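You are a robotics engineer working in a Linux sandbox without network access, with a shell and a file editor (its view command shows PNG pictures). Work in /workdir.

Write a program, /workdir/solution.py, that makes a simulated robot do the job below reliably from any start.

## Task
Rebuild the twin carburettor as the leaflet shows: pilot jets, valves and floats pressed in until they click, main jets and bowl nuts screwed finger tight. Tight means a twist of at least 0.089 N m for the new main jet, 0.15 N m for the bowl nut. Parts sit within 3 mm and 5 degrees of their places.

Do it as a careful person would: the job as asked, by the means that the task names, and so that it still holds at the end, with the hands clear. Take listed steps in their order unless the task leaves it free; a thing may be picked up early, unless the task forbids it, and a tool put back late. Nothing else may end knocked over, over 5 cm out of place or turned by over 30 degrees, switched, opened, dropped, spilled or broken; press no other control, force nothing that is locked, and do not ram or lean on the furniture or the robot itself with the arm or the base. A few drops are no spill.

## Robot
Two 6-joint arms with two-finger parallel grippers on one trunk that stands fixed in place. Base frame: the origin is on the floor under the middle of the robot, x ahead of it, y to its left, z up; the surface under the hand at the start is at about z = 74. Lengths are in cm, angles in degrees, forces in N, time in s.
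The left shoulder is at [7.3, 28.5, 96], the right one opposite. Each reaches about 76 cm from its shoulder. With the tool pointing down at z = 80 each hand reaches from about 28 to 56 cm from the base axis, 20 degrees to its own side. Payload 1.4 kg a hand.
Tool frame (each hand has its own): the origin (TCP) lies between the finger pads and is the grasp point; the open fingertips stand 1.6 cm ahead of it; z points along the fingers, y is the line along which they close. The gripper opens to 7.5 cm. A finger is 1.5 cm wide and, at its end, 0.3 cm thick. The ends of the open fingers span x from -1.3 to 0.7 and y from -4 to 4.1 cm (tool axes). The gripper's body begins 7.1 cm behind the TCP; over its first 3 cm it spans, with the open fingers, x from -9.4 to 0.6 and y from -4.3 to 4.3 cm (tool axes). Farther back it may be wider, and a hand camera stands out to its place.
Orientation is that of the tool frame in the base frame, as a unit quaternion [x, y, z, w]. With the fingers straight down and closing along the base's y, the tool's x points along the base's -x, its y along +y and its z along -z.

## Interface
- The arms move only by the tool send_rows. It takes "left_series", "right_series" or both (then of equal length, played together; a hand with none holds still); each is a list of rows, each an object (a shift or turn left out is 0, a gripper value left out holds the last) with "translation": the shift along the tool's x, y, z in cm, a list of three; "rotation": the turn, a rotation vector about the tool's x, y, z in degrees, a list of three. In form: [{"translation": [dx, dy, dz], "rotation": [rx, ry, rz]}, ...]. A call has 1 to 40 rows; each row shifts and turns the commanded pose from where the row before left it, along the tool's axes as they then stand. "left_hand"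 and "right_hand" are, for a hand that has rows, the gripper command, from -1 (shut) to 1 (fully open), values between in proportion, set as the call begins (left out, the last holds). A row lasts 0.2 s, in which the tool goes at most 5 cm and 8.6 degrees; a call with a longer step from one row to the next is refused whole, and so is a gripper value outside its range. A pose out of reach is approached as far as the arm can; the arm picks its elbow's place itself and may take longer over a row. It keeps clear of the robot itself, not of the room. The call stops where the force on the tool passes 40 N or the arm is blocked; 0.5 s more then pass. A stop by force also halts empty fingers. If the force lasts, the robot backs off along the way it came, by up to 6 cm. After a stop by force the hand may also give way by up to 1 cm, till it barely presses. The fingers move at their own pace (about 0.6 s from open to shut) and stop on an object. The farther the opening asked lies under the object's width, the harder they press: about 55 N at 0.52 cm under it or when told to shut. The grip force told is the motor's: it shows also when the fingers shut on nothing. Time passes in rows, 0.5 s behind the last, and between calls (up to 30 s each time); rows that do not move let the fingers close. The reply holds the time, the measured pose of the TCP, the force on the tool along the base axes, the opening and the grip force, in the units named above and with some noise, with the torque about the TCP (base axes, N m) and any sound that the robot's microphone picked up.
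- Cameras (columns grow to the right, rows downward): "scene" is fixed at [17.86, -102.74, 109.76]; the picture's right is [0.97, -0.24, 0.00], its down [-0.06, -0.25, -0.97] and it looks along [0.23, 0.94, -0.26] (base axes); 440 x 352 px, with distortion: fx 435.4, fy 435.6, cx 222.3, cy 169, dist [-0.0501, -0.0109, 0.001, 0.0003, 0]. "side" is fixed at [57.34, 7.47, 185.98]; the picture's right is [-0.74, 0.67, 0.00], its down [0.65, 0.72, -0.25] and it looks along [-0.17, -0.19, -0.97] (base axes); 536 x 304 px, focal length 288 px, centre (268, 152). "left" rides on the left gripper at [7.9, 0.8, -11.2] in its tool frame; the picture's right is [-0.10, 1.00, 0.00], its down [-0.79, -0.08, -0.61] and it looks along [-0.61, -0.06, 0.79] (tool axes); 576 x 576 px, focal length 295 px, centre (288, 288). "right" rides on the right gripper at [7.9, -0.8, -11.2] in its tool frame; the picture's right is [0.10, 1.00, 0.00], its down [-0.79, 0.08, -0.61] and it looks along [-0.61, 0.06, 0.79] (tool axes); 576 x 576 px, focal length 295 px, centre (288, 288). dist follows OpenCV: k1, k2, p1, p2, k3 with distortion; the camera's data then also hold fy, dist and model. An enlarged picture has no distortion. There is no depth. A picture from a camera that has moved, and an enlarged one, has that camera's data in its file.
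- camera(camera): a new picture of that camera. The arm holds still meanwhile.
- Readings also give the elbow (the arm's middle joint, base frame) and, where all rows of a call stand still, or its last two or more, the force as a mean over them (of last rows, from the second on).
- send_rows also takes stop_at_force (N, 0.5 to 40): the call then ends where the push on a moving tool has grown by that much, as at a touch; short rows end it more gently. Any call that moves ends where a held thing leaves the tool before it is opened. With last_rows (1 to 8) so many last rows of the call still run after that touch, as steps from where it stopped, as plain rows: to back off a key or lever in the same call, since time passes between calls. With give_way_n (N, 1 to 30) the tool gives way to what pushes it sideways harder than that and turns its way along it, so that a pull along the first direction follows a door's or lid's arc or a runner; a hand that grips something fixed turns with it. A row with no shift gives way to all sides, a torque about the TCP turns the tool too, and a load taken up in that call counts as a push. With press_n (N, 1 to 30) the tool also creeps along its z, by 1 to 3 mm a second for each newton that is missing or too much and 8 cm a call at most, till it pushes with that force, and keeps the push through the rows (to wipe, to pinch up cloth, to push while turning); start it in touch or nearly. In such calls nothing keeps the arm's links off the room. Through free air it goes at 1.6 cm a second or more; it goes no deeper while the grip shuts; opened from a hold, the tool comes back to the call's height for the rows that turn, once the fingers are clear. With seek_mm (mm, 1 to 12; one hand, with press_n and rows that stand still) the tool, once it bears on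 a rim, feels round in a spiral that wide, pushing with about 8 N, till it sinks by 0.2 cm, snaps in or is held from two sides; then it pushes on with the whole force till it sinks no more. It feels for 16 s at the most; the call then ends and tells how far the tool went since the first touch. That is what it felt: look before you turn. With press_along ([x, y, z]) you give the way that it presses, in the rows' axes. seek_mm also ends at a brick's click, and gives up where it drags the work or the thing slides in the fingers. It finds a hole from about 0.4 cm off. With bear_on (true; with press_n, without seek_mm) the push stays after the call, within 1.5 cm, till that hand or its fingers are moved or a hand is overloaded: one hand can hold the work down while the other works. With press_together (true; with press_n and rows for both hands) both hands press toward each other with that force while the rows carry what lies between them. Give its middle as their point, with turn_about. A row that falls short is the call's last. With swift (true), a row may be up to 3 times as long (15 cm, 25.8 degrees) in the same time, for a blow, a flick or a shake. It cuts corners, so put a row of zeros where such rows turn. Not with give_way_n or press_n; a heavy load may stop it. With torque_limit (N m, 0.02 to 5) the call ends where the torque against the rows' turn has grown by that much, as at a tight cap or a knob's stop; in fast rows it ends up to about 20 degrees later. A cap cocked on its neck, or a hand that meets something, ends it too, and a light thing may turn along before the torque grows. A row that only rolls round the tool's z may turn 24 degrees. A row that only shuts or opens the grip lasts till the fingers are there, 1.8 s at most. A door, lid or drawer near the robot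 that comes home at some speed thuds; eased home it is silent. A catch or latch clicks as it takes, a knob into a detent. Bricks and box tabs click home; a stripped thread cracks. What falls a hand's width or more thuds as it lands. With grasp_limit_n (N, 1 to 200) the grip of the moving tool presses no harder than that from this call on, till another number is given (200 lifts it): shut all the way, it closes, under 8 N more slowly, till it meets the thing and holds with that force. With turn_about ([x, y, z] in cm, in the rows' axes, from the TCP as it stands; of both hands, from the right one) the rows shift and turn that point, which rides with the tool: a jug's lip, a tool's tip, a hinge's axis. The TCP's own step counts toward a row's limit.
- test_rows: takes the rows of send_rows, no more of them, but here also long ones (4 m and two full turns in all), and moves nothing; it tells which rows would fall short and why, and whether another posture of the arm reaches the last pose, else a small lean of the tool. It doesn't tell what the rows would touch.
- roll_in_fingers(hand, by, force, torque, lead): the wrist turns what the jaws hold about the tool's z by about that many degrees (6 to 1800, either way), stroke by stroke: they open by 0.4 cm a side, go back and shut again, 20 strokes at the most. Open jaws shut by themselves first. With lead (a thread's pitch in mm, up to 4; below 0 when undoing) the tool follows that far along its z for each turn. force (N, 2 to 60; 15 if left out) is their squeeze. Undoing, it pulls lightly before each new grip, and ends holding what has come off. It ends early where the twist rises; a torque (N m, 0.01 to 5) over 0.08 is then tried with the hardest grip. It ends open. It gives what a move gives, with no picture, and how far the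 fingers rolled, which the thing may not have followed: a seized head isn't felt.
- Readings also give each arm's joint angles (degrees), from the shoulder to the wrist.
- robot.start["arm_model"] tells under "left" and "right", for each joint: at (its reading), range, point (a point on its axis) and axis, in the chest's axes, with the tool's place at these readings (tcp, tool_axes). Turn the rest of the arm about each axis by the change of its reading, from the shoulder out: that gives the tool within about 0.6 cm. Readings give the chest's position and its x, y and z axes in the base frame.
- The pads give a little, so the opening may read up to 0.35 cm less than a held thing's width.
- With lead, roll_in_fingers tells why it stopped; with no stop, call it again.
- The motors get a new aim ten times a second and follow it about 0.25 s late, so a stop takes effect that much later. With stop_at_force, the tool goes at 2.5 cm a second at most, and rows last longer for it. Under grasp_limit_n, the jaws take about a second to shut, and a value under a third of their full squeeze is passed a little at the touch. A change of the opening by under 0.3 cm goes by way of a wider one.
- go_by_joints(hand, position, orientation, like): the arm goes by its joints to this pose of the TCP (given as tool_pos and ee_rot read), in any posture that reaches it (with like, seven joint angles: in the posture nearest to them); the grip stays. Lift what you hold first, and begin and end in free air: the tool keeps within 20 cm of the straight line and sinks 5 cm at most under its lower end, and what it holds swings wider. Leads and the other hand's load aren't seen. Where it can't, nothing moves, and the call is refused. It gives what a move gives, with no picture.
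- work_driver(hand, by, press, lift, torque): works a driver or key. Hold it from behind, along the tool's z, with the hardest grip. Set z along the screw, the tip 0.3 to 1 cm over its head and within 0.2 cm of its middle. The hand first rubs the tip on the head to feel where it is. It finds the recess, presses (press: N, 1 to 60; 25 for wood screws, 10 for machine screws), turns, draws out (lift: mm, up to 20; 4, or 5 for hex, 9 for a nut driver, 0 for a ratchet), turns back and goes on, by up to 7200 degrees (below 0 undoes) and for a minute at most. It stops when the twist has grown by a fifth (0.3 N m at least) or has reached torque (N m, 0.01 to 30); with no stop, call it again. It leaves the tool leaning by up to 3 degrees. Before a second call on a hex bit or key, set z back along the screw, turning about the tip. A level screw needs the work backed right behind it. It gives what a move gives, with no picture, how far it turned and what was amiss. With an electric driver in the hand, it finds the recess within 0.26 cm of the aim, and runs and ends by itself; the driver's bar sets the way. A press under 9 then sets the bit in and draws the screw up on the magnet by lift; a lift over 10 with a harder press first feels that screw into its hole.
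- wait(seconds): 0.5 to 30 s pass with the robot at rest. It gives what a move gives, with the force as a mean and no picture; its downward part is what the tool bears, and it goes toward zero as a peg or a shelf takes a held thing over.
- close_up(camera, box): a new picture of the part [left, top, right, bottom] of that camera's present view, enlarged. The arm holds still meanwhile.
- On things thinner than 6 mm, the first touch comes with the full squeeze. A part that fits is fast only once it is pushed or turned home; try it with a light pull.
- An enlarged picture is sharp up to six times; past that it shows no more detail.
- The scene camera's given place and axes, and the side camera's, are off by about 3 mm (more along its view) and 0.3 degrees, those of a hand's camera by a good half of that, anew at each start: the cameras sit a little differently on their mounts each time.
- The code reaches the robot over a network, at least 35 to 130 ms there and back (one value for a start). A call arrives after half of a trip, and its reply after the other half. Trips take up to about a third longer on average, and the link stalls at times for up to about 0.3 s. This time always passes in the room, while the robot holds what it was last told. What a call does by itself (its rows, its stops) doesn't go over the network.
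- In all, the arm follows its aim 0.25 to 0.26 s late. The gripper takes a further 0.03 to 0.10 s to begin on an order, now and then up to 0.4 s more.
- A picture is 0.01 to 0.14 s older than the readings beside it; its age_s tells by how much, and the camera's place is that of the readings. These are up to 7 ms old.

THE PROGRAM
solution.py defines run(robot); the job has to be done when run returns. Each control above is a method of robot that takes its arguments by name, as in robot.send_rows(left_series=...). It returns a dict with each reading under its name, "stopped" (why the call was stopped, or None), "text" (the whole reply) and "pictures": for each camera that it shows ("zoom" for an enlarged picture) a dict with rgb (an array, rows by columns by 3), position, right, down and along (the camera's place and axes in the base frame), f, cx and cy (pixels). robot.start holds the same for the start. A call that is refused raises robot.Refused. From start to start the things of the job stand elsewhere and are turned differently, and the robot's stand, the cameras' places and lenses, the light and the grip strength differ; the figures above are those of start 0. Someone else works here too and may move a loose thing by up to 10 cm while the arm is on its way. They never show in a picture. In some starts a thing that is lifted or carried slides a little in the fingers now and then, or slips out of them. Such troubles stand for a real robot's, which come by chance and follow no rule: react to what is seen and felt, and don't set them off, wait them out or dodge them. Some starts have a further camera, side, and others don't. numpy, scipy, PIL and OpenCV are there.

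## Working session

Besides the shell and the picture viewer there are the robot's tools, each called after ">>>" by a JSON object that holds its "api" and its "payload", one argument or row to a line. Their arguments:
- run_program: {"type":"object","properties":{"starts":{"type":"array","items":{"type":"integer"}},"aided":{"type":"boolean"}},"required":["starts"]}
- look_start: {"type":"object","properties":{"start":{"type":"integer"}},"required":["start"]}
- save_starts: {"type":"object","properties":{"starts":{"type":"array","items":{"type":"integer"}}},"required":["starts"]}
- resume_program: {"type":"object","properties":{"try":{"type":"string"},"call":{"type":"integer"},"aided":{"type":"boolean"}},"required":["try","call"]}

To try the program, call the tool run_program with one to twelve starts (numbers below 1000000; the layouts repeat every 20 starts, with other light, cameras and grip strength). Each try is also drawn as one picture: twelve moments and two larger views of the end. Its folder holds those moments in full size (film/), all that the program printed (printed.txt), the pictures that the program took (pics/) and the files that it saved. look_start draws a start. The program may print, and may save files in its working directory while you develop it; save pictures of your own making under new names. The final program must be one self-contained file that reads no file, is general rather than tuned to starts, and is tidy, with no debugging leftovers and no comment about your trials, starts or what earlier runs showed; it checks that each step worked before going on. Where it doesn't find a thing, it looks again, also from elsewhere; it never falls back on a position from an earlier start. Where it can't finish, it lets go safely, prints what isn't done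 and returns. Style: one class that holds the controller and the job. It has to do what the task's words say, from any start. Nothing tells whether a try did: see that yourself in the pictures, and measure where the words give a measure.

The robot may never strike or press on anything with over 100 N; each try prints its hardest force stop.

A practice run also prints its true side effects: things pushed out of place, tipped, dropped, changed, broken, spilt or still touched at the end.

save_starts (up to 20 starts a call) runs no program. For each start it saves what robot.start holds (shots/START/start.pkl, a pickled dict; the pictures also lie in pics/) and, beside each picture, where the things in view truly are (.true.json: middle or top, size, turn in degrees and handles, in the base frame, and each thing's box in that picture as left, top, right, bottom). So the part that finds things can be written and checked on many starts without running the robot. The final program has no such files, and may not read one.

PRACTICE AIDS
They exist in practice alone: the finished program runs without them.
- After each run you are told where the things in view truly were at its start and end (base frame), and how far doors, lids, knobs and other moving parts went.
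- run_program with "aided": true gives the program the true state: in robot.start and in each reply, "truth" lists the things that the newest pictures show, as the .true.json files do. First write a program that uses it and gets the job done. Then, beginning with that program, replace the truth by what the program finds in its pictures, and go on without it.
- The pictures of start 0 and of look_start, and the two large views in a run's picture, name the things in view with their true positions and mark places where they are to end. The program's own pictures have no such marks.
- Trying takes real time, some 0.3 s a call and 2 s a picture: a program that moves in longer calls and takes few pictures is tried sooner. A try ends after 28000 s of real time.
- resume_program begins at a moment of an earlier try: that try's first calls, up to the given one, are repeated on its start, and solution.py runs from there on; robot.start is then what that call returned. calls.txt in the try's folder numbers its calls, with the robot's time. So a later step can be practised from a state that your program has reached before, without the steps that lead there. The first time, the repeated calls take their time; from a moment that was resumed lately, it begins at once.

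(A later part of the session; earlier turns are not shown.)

```bash
cd /workdir && wc -l src/* dev/*.py
```

```text
   202 src/a_geometry.py
   112 src/b_shapes.py
   132 src/c_vision.py
   158 src/d_things.py
    89 src/e_calibration.py
   134 src/g_planning.py
   140 src/h_control.py
   111 src/i_handling.py
     8 dev/build.py
    63 dev/cal2.py
    35 dev/cal3.py
    36 dev/cal4.py
    31 dev/cal5.py
    17 dev/cal6.py
    42 dev/cal7.py
    51 dev/debug.py
    75 dev/explib.py
    41 dev/kinfit.py
    28 dev/m_big.py
    25 dev/m_carb.py
    40 dev/m_fing.py
    27 dev/m_small.py
    34 dev/m_tray.py
    60 dev/meas.py
    13 dev/mont.py
    22 dev/off.py
    15 dev/plot.py
    10 dev/recal.py
    27 dev/rings.py
    65 dev/sfm.py
    10 dev/x1.py
    22 dev/x2.py
    13 dev/x3.py
    26 dev/x4.py
    47 dev/x_lib.py
     6 dev/x_survey.py
  1967 total
```

```bash
cd /workdir && cat src/a_geometry.py src/b_shapes.py
```

```text
"""Rebuilds the twin carburettor in the leaflet's order.

Lengths are in cm. Poses are 4 x 4 matrices. Angles are in degrees, except joint vectors (radians).
"""
import functools
import itertools
import math
from types import SimpleNamespace as Record

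import cv2
import numpy as np
from scipy.spatial.transform import Rotation

HANDS = ("left", "right")
BENCH = 74.0
UP = np.array([0.0, 0.0, 1.0])


# ---------------------------------------------------------------- poses

def shift(x=0.0, y=0.0, z=0.0):
    pose = np.eye(4)
    pose[:3, 3] = x, y, z
    return pose


def turn(axis, degrees):
    i, j = {"x": (1, 2), "y": (2, 0), "z": (0, 1)}[axis]
    c, s = math.cos(math.radians(degrees)), math.sin(math.radians(degrees))
    pose = np.eye(4)
    pose[i, i], pose[i, j], pose[j, i], pose[j, j] = c, -s, s, c
    return pose


def inverse(pose):
    back = np.eye(4)
    back[:3, :3] = pose[:3, :3].T
    back[:3, 3] = -pose[:3, 3] @ pose[:3, :3]
    return back


def apply(pose, points):
    return np.asarray(points, float) @ pose[:3, :3].T + pose[:3, 3]


def length(vectors):
    return np.sqrt(np.sum(np.square(vectors), axis=-1))


def unit(vectors):
    return vectors / (length(vectors)[..., None] + 1e-12)


def wrap(degrees, period=360.0):
    return (degrees + period / 2) % period - period / 2


def heading(vector):
    return math.degrees(math.atan2(vector[1], vector[0]))


def angle(a, b):
    return math.degrees(math.acos(min(1.0, max(-1.0, float(unit(a) @ unit(b))))))


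def nudged(pose, step):
    """The pose shifted by step[:3] and turned by the rotation vector step[3:], in its own axes."""
    change = shift(*step[:3])
    change[:3, :3] = cv2.Rodrigues(np.radians(np.asarray(step[3:], float)))[0]
    return pose @ change


def offset(origin, pose):
    """The step with which nudged() leads from origin to pose."""
    change = inverse(origin) @ pose
    return np.r_[change[:3, 3], Rotation.from_matrix(change[:3, :3]).as_rotvec(degrees=True)]


def blend(start, end, count):
    step = offset(start, end)
    return [nudged(start, step * (i + 1) / count) for i in range(count)]


def aimed(pose, axis):
    """The pose turned the shortest way so that its z lies along axis."""
    local = unit(axis @ pose[:3, :3])
    return nudged(pose, np.r_[0, 0, 0, unit(np.cross(UP, local)) * angle(UP, local)])


# ---------------------------------------------------------------- arms

ARM_BASE = {"left": np.array([6.0, 30.0, 96.0]), "right": np.array([6.0, -30.0, 96.0])}
LINKS = [((0, 0, 0), "z"), ((2, 0, 0), "y"), ((0, 0, 26.4), "y"), ((24.5, 0, 6), "y"), ((7.4, 0, 0), "z"),
         ((0, 0, 0), "x")]
FLANGE = shift(16.635, 0, -4.4) @ turn("y", 90)
JOINT_RANGE = np.radians([[-148, 148], [-88, 118], [-72, 85], [-88, 88], [-88, 88], [-118, 118]])
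JOINT_PLAY = np.array([-0.105, 0.02, 0, 0.15, 0.15, 0])
JOINT_STIFFNESS = np.array([80, 80, 80, 10, 10, 10])
JOINT_SAG = np.array([0, 0.04, 0.11, 0, 0.3, 0])


def joint_frames(hand, joints):
    pose, frames = shift(*ARM_BASE[hand]), []
    for (link, axis), value in zip(LINKS, np.degrees(joints)):
        step = turn(axis, value)
        step[:3, 3] = link
        pose = pose @ step
        frames.append(pose)
    return frames


def forward(hand, joints):
    return joint_frames(hand, joints)[-1] @ FLANGE


def backward(hand, tool):
    """Joint angles for a tool pose; beyond reach the elbow's angle lies outside its range."""
    wrist = tool @ inverse(FLANGE)
    x, y, z = wrist[:3, 3] - ARM_BASE[hand]
    swing = math.atan2(y, x)
    axes = turn("z", -math.degrees(swing)) @ wrist
    slope = math.atan2(-axes[2, 0], axes[0, 0])
    out, up = math.hypot(x, y) - 2 - 7.4 * math.cos(slope), z + 7.4 * math.sin(slope)
    upper, lower = 26.4, math.hypot(24.5, 6)
    bend = math.acos(min(1.0, max(-1.0, (out ** 2 + up ** 2 - upper ** 2 - lower ** 2) / (2 * upper * lower))))
    shoulder = math.atan2(out, up) - math.atan2(lower * math.sin(bend), upper + lower * math.cos(bend))
    elbow = bend - math.atan2(24.5, 6)
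    return np.array([swing, shoulder, elbow, slope - shoulder - elbow, math.asin(min(1.0, max(-1.0, axes[1, 0]))),
                     math.atan2(-axes[1, 2], axes[1, 1])])


def joint_margin(joints):
    return math.degrees(min((joints - JOINT_RANGE[:, 0]).min(), (JOINT_RANGE[:, 1] - joints).min()))


def load_torques(hand, joints, point, force, torque):
    """The joint torques (N m) with which the hand exerts this force (N) and torque (N m) at the point."""
    return np.array([frame[:3, "xyz".index(axis)] @ (np.cross(point - frame[:3, 3], force) / 100 + torque)
                     for frame, (_, axis) in zip(joint_frames(hand, joints), LINKS)])


def weight_torques(joints):
    """Torques (N m) of the arm's own weight about the shoulder, the elbow and the first two wrist joints."""
    shoulder, forearm, slope = np.cumsum(joints[1:4])
    wrist = (1.05 + 0.69 * math.cos(joints[4])) * math.cos(slope)
    elbow = wrist + 4.95 * math.cos(forearm) + 1.21 * math.sin(forearm)
    return np.array([0, elbow + 8.5 * math.sin(shoulder), elbow, wrist,
                     -0.69 * math.sin(joints[4]) * math.sin(slope), 0])


def joint_errors(trim, joints, swing):
    """True minus read joint angles: each joint's offset and sag, and its play taken up by weight or the last swing."""
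    torques = weight_torques(joints)
    return np.radians(trim[:6] + JOINT_SAG * torques + JOINT_PLAY * np.r_[swing, np.tanh(torques[1:] / 0.15)])


def stand_error(hand, trim):
    return nudged(shift(*ARM_BASE[hand]), trim[6:12]) @ shift(*-ARM_BASE[hand])


def true_tool(hand, trim, joints, swing):
    return stand_error(hand, trim) @ forward(hand, joints + joint_errors(trim, joints, swing))


def read_joints(hand, trim, tool, swing=0.0):
    """The joint readings at which the tool truly has this pose."""
    joints = backward(hand, inverse(stand_error(hand, trim)) @ tool)
    return joints - joint_errors(trim, joints - np.radians(trim[:6]), swing)


def pointing(yaw, pitch):
    """Fingers down with the camera behind them, then raised forward by pitch and turned by yaw."""
    return turn("z", yaw) @ turn("y", 180 - pitch)


# ---------------------------------------------------------------- pictures

def camera_pose(picture):
    pose = shift(*picture["position"])
    axes = np.column_stack([picture["right"], picture["down"], picture["along"]])
    pose[:3, :3] = Rotation.from_matrix(axes).as_matrix()
    return pose


def project(view, points):
    local = (np.asarray(points, float) - view.pose[:3, 3]) @ view.pose[:3, :3]
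    return view.centre + view.f * local[..., :2] / np.maximum(local[..., 2:], 0.5)


def cast(view, pixels, height):
    """Where the rays through these pixels meet the level plane at that height."""
    flat = (np.asarray(pixels, float) - view.centre) / view.f
    rays = flat @ view.pose[:3, :2].T + view.pose[:3, 2]
    return view.pose[:3, 3] + rays * (height - view.pose[2, 3]) / np.minimum(rays[..., 2:], -1e-3)


def from_above(view, image, height, corner, size, cell):
    """The image redrawn on a level grid at that height; columns run along x and rows along y."""
    lens = np.array([[view.f, 0, view.centre[0]], [0, view.f, view.centre[1]], [0, 0, 1]])
    grid = np.array([[cell, 0, corner[0]], [0, cell, corner[1]], [0, 0, height], [0, 0, 1]])
    return cv2.warpPerspective(image, lens @ inverse(view.pose)[:3] @ grid, size,
                               flags=cv2.INTER_LINEAR | cv2.WARP_INVERSE_MAP)
from a_geometry import *


# ---------------------------------------------------------------- shapes

def circle(radius, z, count=32):
    angles = np.arange(count) * 2 * np.pi / count
    return np.column_stack([radius * np.cos(angles), radius * np.sin(angles), np.full(count, z)])


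def hexagon(flats, z):
    return circle(flats / math.sqrt(3), z, 6)


def rounded(half_x, half_y, radius, z):
    corners = np.array([[1, 1, 0], [-1, 1, 0], [-1, -1, 0], [1, -1, 0]]) * [half_x - radius, half_y - radius, 0]
    if radius == 0:
        return corners + [0, 0, z]
    arc = circle(radius, z, 24)
    return np.vstack([corner + arc[np.arange(6 * i, 6 * i + 7) % 24] for i, corner in enumerate(corners)])


def loft(rings, at=np.eye(4), seen=True, solid=True):
    """A skin over a stack of level rings, outside upward and then down any bore."""
    return Record(rings=np.array(rings, float), at=at, seen=seen, solid=solid)


def lathe(profile, at=np.eye(4), **kind):
    return loft([circle(radius, z) for radius, z in profile], at, **kind)


def block(xs, ys, zs, at=np.eye(4), radius=0, **kind):
    rings = [rounded((xs[1] - xs[0]) / 2, (ys[1] - ys[0]) / 2, radius, z) for z in zs]
    return loft(rings, at @ shift(sum(xs) / 2, sum(ys) / 2), **kind)


def loft_edges(piece):
    """Each edge's two ends and the normals of the two faces that meet in it."""
    rings, after = piece.rings, np.roll(piece.rings, -1, axis=1)
    faces = unit(np.cross(after[1:] - rings[:-1], rings[1:] - after[:-1]))
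    cap = np.broadcast_to(UP, faces[:1].shape)
    bore = rings[-1, 0, 2] < rings[-2, 0, 2]
    inward = unit(np.cross(UP, after[-1:] - rings[-1:]))
    capped = np.concatenate([-cap, faces, inward if bore else cap])
    around = np.stack([rings, after, capped[:-1], capped[1:]], axis=2)
    upward = np.stack([rings[:-1], rings[1:], np.roll(faces, 1, axis=1), faces], axis=2)
    edges = np.concatenate([around, upward]).reshape(-1, 4, 3) @ piece.at[:3, :3].T
    edges[:, :2] += piece.at[:3, 3]
    return edges


def loft_solids(piece):
    """Convex solids, each as 26 planes (normal, -distance), that fill the loft's rising stretches."""
    sides, solids = circle(1, 0, 24), []
    for low, high in zip(piece.rings[:-1], piece.rings[1:]):
        rise = high[0, 2] - low[0, 2]
        if rise > 0.1:
            near, far = (low @ sides.T).max(0), (high @ sides.T).max(0)
            lean = (far - near) / rise
            walls = np.column_stack([sides[:, :2], -lean, lean * low[0, 2] - near]) / np.hypot(1, lean)[:, None]
            planes = np.vstack([walls, [0, 0, -1, low[0, 2]], [0, 0, 1, -high[0, 2]]])
            solids.append((planes @ inverse(piece.at), apply(piece.at, np.vstack([low, high]))))
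    return solids


def shape_from(edges, solids, spacing):
    """Edge samples for matching pictures, and convex solids for hiding and for clearance."""
    spans = length(edges[:, 1] - edges[:, 0])
    sharp = np.sum(edges[:, 2] * edges[:, 3], axis=1) < 0.9
    marks = np.arange(spacing / 2, spans.sum(), spacing)
    owner = np.searchsorted(np.cumsum(spans), marks)
    tangents = unit(edges[owner, 1] - edges[owner, 0])
    points = edges[owner, 1] - tangents * (np.cumsum(spans)[owner] - marks)[:, None]
    middles = np.array([(corners.min(0) + corners.max(0)) / 2 for _, corners in solids])
    return Record(points=points, tangents=tangents, faces=edges[owner, 2:], sharp=sharp[owner], spacing=spacing,
                  planes=np.array([planes for planes, _ in solids], np.float32), middles=middles,
                  radii=np.array([length(corners - m).max() for (_, corners), m in zip(solids, middles)]),
                  hulls=[corners for _, corners in solids], corners=np.unique(np.round(edges[:, 0], 3), axis=0))


def make_shape(pieces, spacing):
    edges = np.concatenate([loft_edges(piece) for piece in pieces if piece.seen])
    return shape_from(edges, [solid for piece in pieces if piece.solid for solid in loft_solids(piece)], spacing)


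def thinned(points, cell):
    return points[np.unique(np.round(points / cell), axis=0, return_index=True)[1]]


def hidden(shape, pose, eye, points, margin=-0.03):
    """Which of the points the shape, grown by margin, hides from the eye."""
    back = inverse(pose)
    eye, points = apply(back, eye), apply(back, points)
    rays, to_middles = unit(points - eye), shape.middles - eye
    ray, solid = np.nonzero(np.sum(to_middles ** 2, axis=1) - (rays @ to_middles.T) ** 2
                            < (shape.radii + margin) ** 2)
    at_eye = (shape.planes @ np.r_[eye, 1].astype(np.float32) - np.float32(margin))[solid]
    rate = (shape.planes[solid, :, :3] @ (points - eye).astype(np.float32)[ray, :, None])[..., 0] + np.float32(1e-9)
    crossing = -at_eye / rate
    enter, leave = np.where(rate < 0, crossing, 0).max(1), np.where(rate > 0, crossing, 1).min(1)
    return np.bincount(ray[enter < leave], minlength=len(points)) > 0


def clearance(shape, pose, points, limit=2.0):
    """The least distance from the points to the shape, at most limit; negative inside."""
    points = apply(inverse(pose), points)
    gaps = np.sum(points ** 2, axis=1)[:, None] + np.sum(shape.middles ** 2, axis=1) - 2 * points @ shape.middles.T
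    point, solid = np.nonzero(gaps < (shape.radii + limit) ** 2)
    if len(point) == 0:
        return limit
    extended = np.column_stack([points, np.ones(len(points))]).astype(np.float32)
    return min(limit, float((shape.planes[solid] @ extended[point, :, None]).max(1).min()))
```

```bash
cd /workdir && cat src/c_vision.py src/d_things.py
```

```text
from b_shapes import *


# ---------------------------------------------------------------- matching shapes to pictures

def outline(shape, pose, view, screens=(), most=500):
    """The shape's edge samples that the view can see: points (own axes), pixels, image normals, length (cm)."""
    eye = view.pose[:3, 3]
    facing = np.einsum("nfi,ni->nf", shape.faces, apply(inverse(pose), eye) - shape.points) > 0
    index = np.nonzero(np.where(shape.sharp, facing.any(1), facing[:, 0] != facing[:, 1]))[0]
    pixels = project(view, apply(pose, shape.points[index]))
    index = index[((pixels > 4) & (pixels < np.array(view.rgb.shape[1::-1]) - 5)).all(1)]
    stride = max(1, math.ceil(len(index) / most))
    index = index[::stride]
    for screen in [(shape, pose, -0.03), *screens]:
        index = index[~hidden(screen[0], screen[1], eye, apply(pose, shape.points[index]), screen[2])]
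    points = shape.points[index]
    pixels = project(view, apply(pose, points))
    along = unit(project(view, apply(pose, points + 0.01 * shape.tangents[index])) - pixels)
    return Record(points=points, pixels=pixels, normals=along[:, ::-1] * [1, -1],
                  length=len(index) * stride * shape.spacing)


def smoothed(view, level):
    """The picture with evened-out contrast, halved in size level times."""
    if level not in view.cache:
        view.cache[level] = cv2.pyrDown(smoothed(view, level - 1)) if level else cv2.GaussianBlur(
            np.log(np.arange(256, dtype=np.float32) + 40)[view.rgb], (0, 0), 0.8)
    return view.cache[level]


def edges_across(view, seen, reach):
    """Offsets (pixels) and strengths (0 to 1) of the picture's edges along each normal of an outline."""
    level = min(3, max(0, math.ceil(math.log2(reach / 8))))
    scale, count = 2 ** level, math.ceil(reach / 2 ** level) + 2
    steps = np.arange(-count, count + 1)
    spots = (seen.pixels / scale)[:, None] + steps[:, None] * seen.normals[:, None]
    along = (seen.normals[:, ::-1] * [1, -1])[:, None]
    lines = [cv2.remap(smoothed(view, level), (spots + k * along).astype(np.float32), None, cv2.INTER_LINEAR,
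                       borderMode=cv2.BORDER_REPLICATE) for k in (-1.5, 0, 1.5)]
    profile = sum(lines) / 3
    slope, sideways = length(profile[:, 2:] - profile[:, :-2]) / 2, length(lines[2] - lines[0])[:, 2:-2] / 3
    before, middle, after = slope[:, :-2], slope[:, 1:-1], slope[:, 2:]
    peak = (middle > before) & (middle >= after) & (sideways < 0.6 * middle)
    fine = 0.5 * (after - before) / np.maximum(2 * middle - before - after, 1e-6)
    return (steps[2:-2] + np.where(peak, fine, 0)) * scale, peak * middle ** 2 / (middle ** 2 + 0.025 ** 2)


def fit(shape, pose, views, spread, reaches, screens=(), prior=None, slack=0.0):
    """Moves the pose until the shape's edges lie on the pictures' edges.

    spread: how far (cm, degrees, own axes) it may be from prior. reaches: how far (cm) to look, round by round.
    slack: how far (cm) each view's own aim may be off. Gives the pose, the share of the outline that lies on
    edges, the outline's length and the pose's uncertainty.
    """
    prior = pose if prior is None else prior
    stiffness = 1 / np.square(np.r_[spread, np.full(2 * len(views), slack)] + 1e-4)
    aims = np.zeros(2 * len(views))
    result = Record(pose=pose, share=0.0, length=0.0, sigma=np.array(spread, float))
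    for reach in reaches:
        terms = []
        for i, view in enumerate(views):
            seen = outline(shape, pose, view, [*screens, *view.screens])
            if len(seen.points) < 8:
                continue
            to_camera = inverse(view.pose) @ pose
            local = apply(to_camera, seen.points)
            zoom = view.f / np.median(local[:, 2])
            pull = np.column_stack([seen.normals, -np.sum(seen.normals * local[:, :2], axis=1) / local[:, 2]])
            pull = (pull * view.f / local[:, 2:]) @ to_camera[:3, :3]
            rates = np.zeros((len(pull), len(stiffness)))
            rates[:, :3], rates[:, 3:6] = pull, np.radians(np.cross(seen.points, pull))
            rates[:, 6 + 2 * i:8 + 2 * i] = seen.normals * zoom
            seen.pixels += aims[2 * i:2 * i + 2] * zoom
            width = max(2.5, reach * zoom)
            terms.append((rates, *edges_across(view, seen, width), width, seen.length))
        if not terms:
            return result
        state, step = np.r_[offset(prior, pose), aims], np.zeros(len(stiffness))
        for narrow in (0.6, 0.5, 0.4, 0.3, 0.3):
            matrix, vector, on_edges = np.diag(stiffness), -stiffness * state, 0.0
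            for rates, offsets, strengths, width, span in terms:
                sigma = max(1.0, narrow * width)
                weights = strengths * np.exp(-0.5 * ((offsets - (rates @ step)[:, None]) / sigma) ** 2)
                best = np.arange(len(weights)), weights.argmax(1)
                weighted = rates.T * weights[best] * min(1.0, 60 / len(rates)) / sigma ** 2
                matrix, vector = matrix + weighted @ rates, vector + weighted @ offsets[best]
                on_edges += span * weights[best].mean()
            step = np.linalg.solve(matrix, vector)
        pose, aims = nudged(pose, step[:6]), aims + step[6:]
        total = sum(term[4] for term in terms)
        result = Record(pose=pose, share=on_edges / total, length=total / len(terms),
                        sigma=np.sqrt(np.diag(np.linalg.inv(matrix)))[:6])
    return result


def edge_directions(view, level):
    """Per pixel the edge's direction as a complex number of doubled angle, fading where there is none."""
    if ("directions", level) not in view.cache:
        image = smoothed(view, level)
        across, down = (cv2.Sobel(image, cv2.CV_32F, *order, scale=1 / 8) for order in ((1, 0), (0, 1)))
        xx, yy, xy = ((a * b) @ np.ones(3, np.float32) for a, b in ((across, across), (down, down), (across, down)))
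        field = np.dstack([xx - yy, 2 * xy]) / (xx + yy + np.float32(0.04 ** 2))[..., None]
        view.cache["directions", level] = field.view(np.complex64)[..., 0]
    return view.cache["directions", level]


def sweep(shape, poses, view, radius, cell, screens=()):
    """Slides each pose across the view by up to radius (cm), in steps of about cell (cm), at its own height.

    Gives (agreement of the edges' directions, best pose, outline's length) for each, the best first.
    """
    found = []
    for pose in poses:
        seen = outline(shape, pose, view, screens, most=160)
        if len(seen.points) < 8:
            continue
        zoom = view.f / apply(inverse(view.pose), pose[:3, 3])[2]
        level = min(3, max(0, round(math.log2(cell * zoom))))
        scale = 2 ** level
        count = min(60, math.ceil(radius * zoom / scale))
        if ("windows", level, count) not in view.cache:
            padded = np.pad(edge_directions(view, level), count + 1)
            view.cache["windows", level, count] = np.lib.stride_tricks.sliding_window_view(padded, (2 * count + 1,) * 2)
        columns, rows = np.round(seen.pixels / scale).astype(int).T + 1
        wanted = ((seen.normals @ [1, -1j]) ** 2).astype(np.complex64)
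        scores = np.tensordot(wanted, view.cache["windows", level, count][rows, columns], 1).real / len(rows)
        row, column = np.unravel_index(scores.argmax(), scores.shape)
        middle = apply(pose, seen.points.mean(0))
        moved = cast(view, project(view, middle) + scale * np.array([column - count, row - count]), middle[2])
        found.append((float(scores[row, column]), shift(*(moved - middle)) @ pose, seen.length))
    return sorted(found, key=lambda item: -item[0])
from c_vision import *


# ---------------------------------------------------------------- the things of the job

RIM = 10.8
CHAMBERS = (shift(-5.5, 0, RIM), shift(5.5, 0, RIM))
SIDES = (-1, 1)


def frame_pieces(low, high, at=np.eye(4)):
    """The rounded frame that a chamber's wall and a gasket have in common."""
    pieces = [loft([rounded(3.3, 4.2, 0.91, low), rounded(3.3, 4.2, 0.91, high), rounded(2.6, 3.5, 0.53, high),
                    rounded(2.6, 3.5, 0.53, low)], at, solid=False)]
    for half in (at, at @ turn("z", 180)):
        pieces += [block((2.6, 3.3), (-3.5, 3.5), (low, high), half, seen=False),
                   block((-2.6, 2.6), (3.5, 4.2), (low, high), half, seen=False)]
    return pieces


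def ear_pieces(height):
    return [lathe([(0.65, 0), (0.65, height), (0.31, height), (0.31, 0)], shift(0, 4.65 * side)) for side in SIDES]


def chamber_pieces(at):
    pieces = frame_pieces(-0.8, 0, at) + [
        lathe([(0.635, -0.8), (0.635, 1.55), (0.585, 1.6), (0.505, 1.6), (0.395, 1.5)], at),
        lathe([(0.525, -0.8), (0.525, 0.6), (0.375, 0.6), (0.255, 0.5)], at @ shift(0, -1.8)),
        lathe([(0.685, -0.8), (0.685, 0), (0.525, 0), (0.415, -0.1)], at @ shift(0, 1.7)),
        block((-3.2, 3.2), (-4.1, 4.1), (-1.2, -0.8), at, 0.9, seen=False)]
    for side in SIDES:
        dowel, fork = at @ shift(0, 4.65 * side), at @ shift(0.95 * side, 3)
        pieces += [lathe([(0.65, -0.78), (0.65, -0.05), (0.6, 0), (0.25, 0), (0.25, 0.945), (0.1, 1.1)], dowel),
                   block((-0.2, 0.2), (-0.375, 0.375), (-0.8, 0.98), fork),
                   block((-0.2, 0.2), (-0.375, -0.335), (0.98, 1.5), fork),
                   block((-0.2, 0.2), (0.335, 0.375), (0.98, 1.5), fork)]
    return pieces


def body_pieces():
    pieces = [block((-11.2, 11.2), (-7, 5.4), (0, 1.2)), block((-9, 9), (-4.5, 3), (4.5, 8), seen=False)]
    for side in SIDES:
        pieces += [lathe([(4.5, 1.2), (4.5, 2.5), (3, 4.2), (3.2, 9.6)], shift(5.5 * side), seen=False),
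                   lathe([(2.5, -5.3), (3, 5.4)], shift(5.5 * side, 0, 6.5) @ turn("x", -90), seen=False)]
    return pieces


def float_pieces():
    rings = [rounded(0.66 - inset, 2.38 - inset, 0.51 - inset, z)
             for inset, z in ((0.175, 0), (0, 0.175), (0, 2.195), (0.175, 2.37))]
    return [loft(rings, shift(1.695 * side, -0.26)) for side in SIDES] + [
        block((-1.19, 1.19), (1.22, 2.07), (1.85, 2.07)), block((-0.6, 0.6), (2.07, 3.21), (1.87, 2.07)),
        lathe([(0.12, -1.18), (0.12, 1.18)], shift(0, 3, 1.98) @ turn("y", 90))]


def bowl_pieces():
    return ear_pieces(0.4) + [
        loft([rounded(3.3, 4.2, 0.91, 0), rounded(3.3, 4.2, 0.91, 0.4), rounded(2.8, 3.7, 0.65, 0.4),
              rounded(2.8, 3.7, 0.65, 2.85), rounded(2.6, 3.5, 0.5, 3.1)]),
        lathe([(1.31, 3.1), (1.31, 3.5), (1.02, 3.5), (0.93, 3.41)]),
        block((-0.08, 0.08), (1.3, 3.05), (3.1, 3.3)), block((-0.08, 0.08), (-3.05, -1.3), (3.1, 3.3))]


def tray_pieces():
    return [block((-10, 10), (-12, 12), (0, 0.8)), block((-9, 9), (-11.2, -8.4), (0.8, 3.4)),
            lathe([(0.55, 0.8), (0.55, 2.1), (0.45, 2.2)], shift(5, -3.8)),
            *(block((0.8, 9.2), (y - 0.4, y + 0.4), (0.8, 1.8)) for y in (3.1, 8.5)),
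            *(lathe([(radius, 3.39), (radius, 3.4)], shift(x, -9.8))
              for x, radius in ((-6.6, 0.41), (2.2, 0.27), (6.6, 0.42)))]


def finger_pieces(opening):
    levels = ((-6.2, -9.4, 0.7, 0.3, 2.4), (-5.1, -9.4, 0.7, 0.25, 2.4), (-3.5, -5.5, 0.7, 0.18, 1.45),
              (-2, -3.85, 0.7, 0.2, 0.94), (-0.42, -2.22, 0.7, 0.02, 0.51), (1.4, -0.45, 0.7, -0.01, 0.19),
              (1.6, -0.1, 0.55, 0.03, 0.19))
    return [loft([rounded((front - back) / 2, (outer - inner) / 2, 0, z)
                  + [(front + back) / 2, side * (opening + inner + outer) / 2, 0]
                  for z, back, front, inner, outer in levels]) for side in SIDES]


def hand_shape(opening):
    reach = max(4.4, opening / 2 + 2.5)
    shape = make_shape(finger_pieces(opening) + [
        block((-9.4, 0.7), (-reach, reach), (-8.3, -6.2)), lathe([(3, -20), (3, -8.3)], shift(-4.4)),
        block((-1.5, 8.5), (-1, 1), (-13, -12)), block((8.3, 10.5), (-2, 2), (-13.8, -11.4))], 0.15)
    tip = shape.points[:, 2] > -0.4
    shape.cloud = np.vstack([shape.corners[shape.corners[:, 2] > -7], shape.points[tip],
                             thinned(shape.points[~tip], 2.2)])
    return shape


def fingertips(opening):
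    shape = make_shape(finger_pieces(opening), 0.04)
    tip = shape.points[:, 2] > -0.3
    shape.points, shape.tangents, shape.faces = shape.points[tip], shape.tangents[tip], shape.faces[tip]
    shape.sharp = np.zeros(tip.sum(), bool)
    return shape


def make_kind(name, pieces, spacing, **traits):
    shape = make_shape(pieces, spacing)
    low, high = shape.corners.min(0), shape.corners.max(0)
    usual = {"period": 0, "pins": [(0, 0, 0)], "squeeze": 30, "push": 0, "twist": 0, "thread": 0, "lying": None}
    return Record(name=name, pieces=pieces, shape=shape, middle=(low + high) / 2, height=high[2],
                  size=length(high - low), **{**usual, **traits},
                  cloud=thinned(np.vstack([shape.corners, shape.points[shape.sharp]]), 3 * spacing))


# A part's origin is at its foot. seat: its place in a chamber. period: the turn after which it looks the same.
# holds: where the pads may take it, with the turn of the hand and the width there. pins: the points that have to
# meet the chamber's holes, dowels or forks. entry: how far over its seat they first do. squeeze: the grip (N).
# push: the most that may be needed to click it in (N). twist: the torque that screws it tight, with a margin (N m).
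# thread: how far over its seat the thread begins. lying: the height of its foot and its lean on its side.
TUBE = make_kind("emulsion tube", [lathe([
    (0.26, 0), (0.375, 0.12), (0.375, 2.3), (0.55, 2.3), (0.55, 2.44), (0.52, 2.47), (0.55, 2.5), (0.55, 3.155),
    (0.52, 3.2), (0.375, 3.2), (0.275, 3.1)])], 0.04,
    seat=shift(0, 0, -0.7), holds=[((0, 0, 2.75), 0, 1.1)], entry=2.3, lying=(0.37, 85.6))
PILOT = make_kind("pilot jet", [lathe([
    (0.14, 0), (0.24, 0.1), (0.24, 1.2), (0.382, 1.2), (0.422, 1.24), (0.422, 2.155), (0.382, 2.2), (0.075, 2.2),
    (0.075, 2.19)]), lathe([(0.26, 0.89), (0.26, 1.05)])], 0.04,
    seat=shift(0, -1.8, -0.6), holds=[((0, 0, 1.78), 0, 0.84)], entry=1.2, push=18, lying=(0.42, 90))
VALVE = make_kind("float valve", [lathe([
    (0.28, 0), (0.4, 0.12), (0.4, 0.78), (0.46, 0.78), (0.5, 0.82), (0.5, 1.54), (0.46, 1.58), (0.16, 1.58),
    (0.16, 1.68), (0.1, 1.74)]), lathe([(0.415, 0.36), (0.415, 0.56)])], 0.04,
    seat=shift(0, 1.7, -0.78), holds=[((0, 0, 1.38), 0, 1.0)], entry=0.78, push=26, lying=(0.5, 90))
MAIN = make_kind("main jet", [
    lathe([(0.17, 0), (0.25, 0.08), (0.25, 0.6)]), lathe([(0.08, 1.49), (0.08, 1.5)]),
    loft([hexagon(0.78, 0.6), hexagon(0.9, 0.66), hexagon(0.9, 1.44), hexagon(0.78, 1.5)])], 0.04,
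    seat=shift(0, 0, 1.9), period=60, holds=[((0, 0, 1.12), 0, 0.9)], entry=0.6, twist=0.2, thread=0.2,
    lying=(0.45, 90))
FLOAT = make_kind("float", float_pieces(), 0.1, seat=shift(0, 0, -0.75), period=360, entry=0.4, push=18,
                  holds=[((0, 1.0, 1.4), 90 * side, 4.7) for side in SIDES], pins=[(0.95 * side, 3, 1.98) for side in SIDES])
GASKET = make_kind("gasket", frame_pieces(0, 0.2) + ear_pieces(0.2), 0.1, seat=shift(), period=180, entry=1.1,
                   holds=[((1.6 * side, -3.85, 0.15), yaw, 0.7) for side in SIDES for yaw in (0, 180)],
                   pins=[(0, 4.65 * side, 0) for side in SIDES], squeeze=15)
BOWL = make_kind("bowl", bowl_pieces(), 0.12, seat=shift(0, 0, 0.2), period=180, entry=0.9,
                 holds=[((0, 0, 1.8), 90, 5.6)], pins=[(0, 4.65 * side, 0) for side in SIDES])
NUT = make_kind("bowl nut", [
    lathe([(0.85, 0), (0.9, 0.05), (0.9, 2.77), (1.25, 2.77), (1.25, 2.89), (1.21, 2.93)]),
    lathe([(0.74, 0), (0.74, 0.01)]), loft([hexagon(1.7, 2.93), hexagon(1.7, 3.86), hexagon(1.58, 3.93)])], 0.06,
    seat=shift(0, 0, 0.93), period=60, holds=[((0, 0, 3.45), 0, 1.7)], entry=2.77, twist=0.3, thread=0.3,
    lying=(0.89, 82.7))
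LEAFLET_ORDER = (TUBE, PILOT, VALVE, MAIN, FLOAT, GASKET, BOWL, NUT)

CHAMBER_PIECES = [piece for at in CHAMBERS for piece in chamber_pieces(at)]
CHAMBER_PAIR = make_shape(CHAMBER_PIECES, 0.08)
CARB = make_kind("carburettor", CHAMBER_PIECES + body_pieces(), 0.1)
TRAY = make_kind("parts board", tray_pieces(), 0.3)
STAND = make_kind("robot's stand", [block((-12, 16), (-50, 50), (83, 89))], 0.5)


@functools.lru_cache(maxsize=2)
def assembly(seated):
    """The chambers with their large parts, given as pairs of the leaflet's step and the chamber."""
    return make_shape(CHAMBER_PIECES + [
        loft(piece.rings, CHAMBERS[chamber] @ LEAFLET_ORDER[step].seat @ piece.at, piece.seen, piece.solid)
        for step, chamber in seated for piece in LEAFLET_ORDER[step].pieces], 0.08)
```

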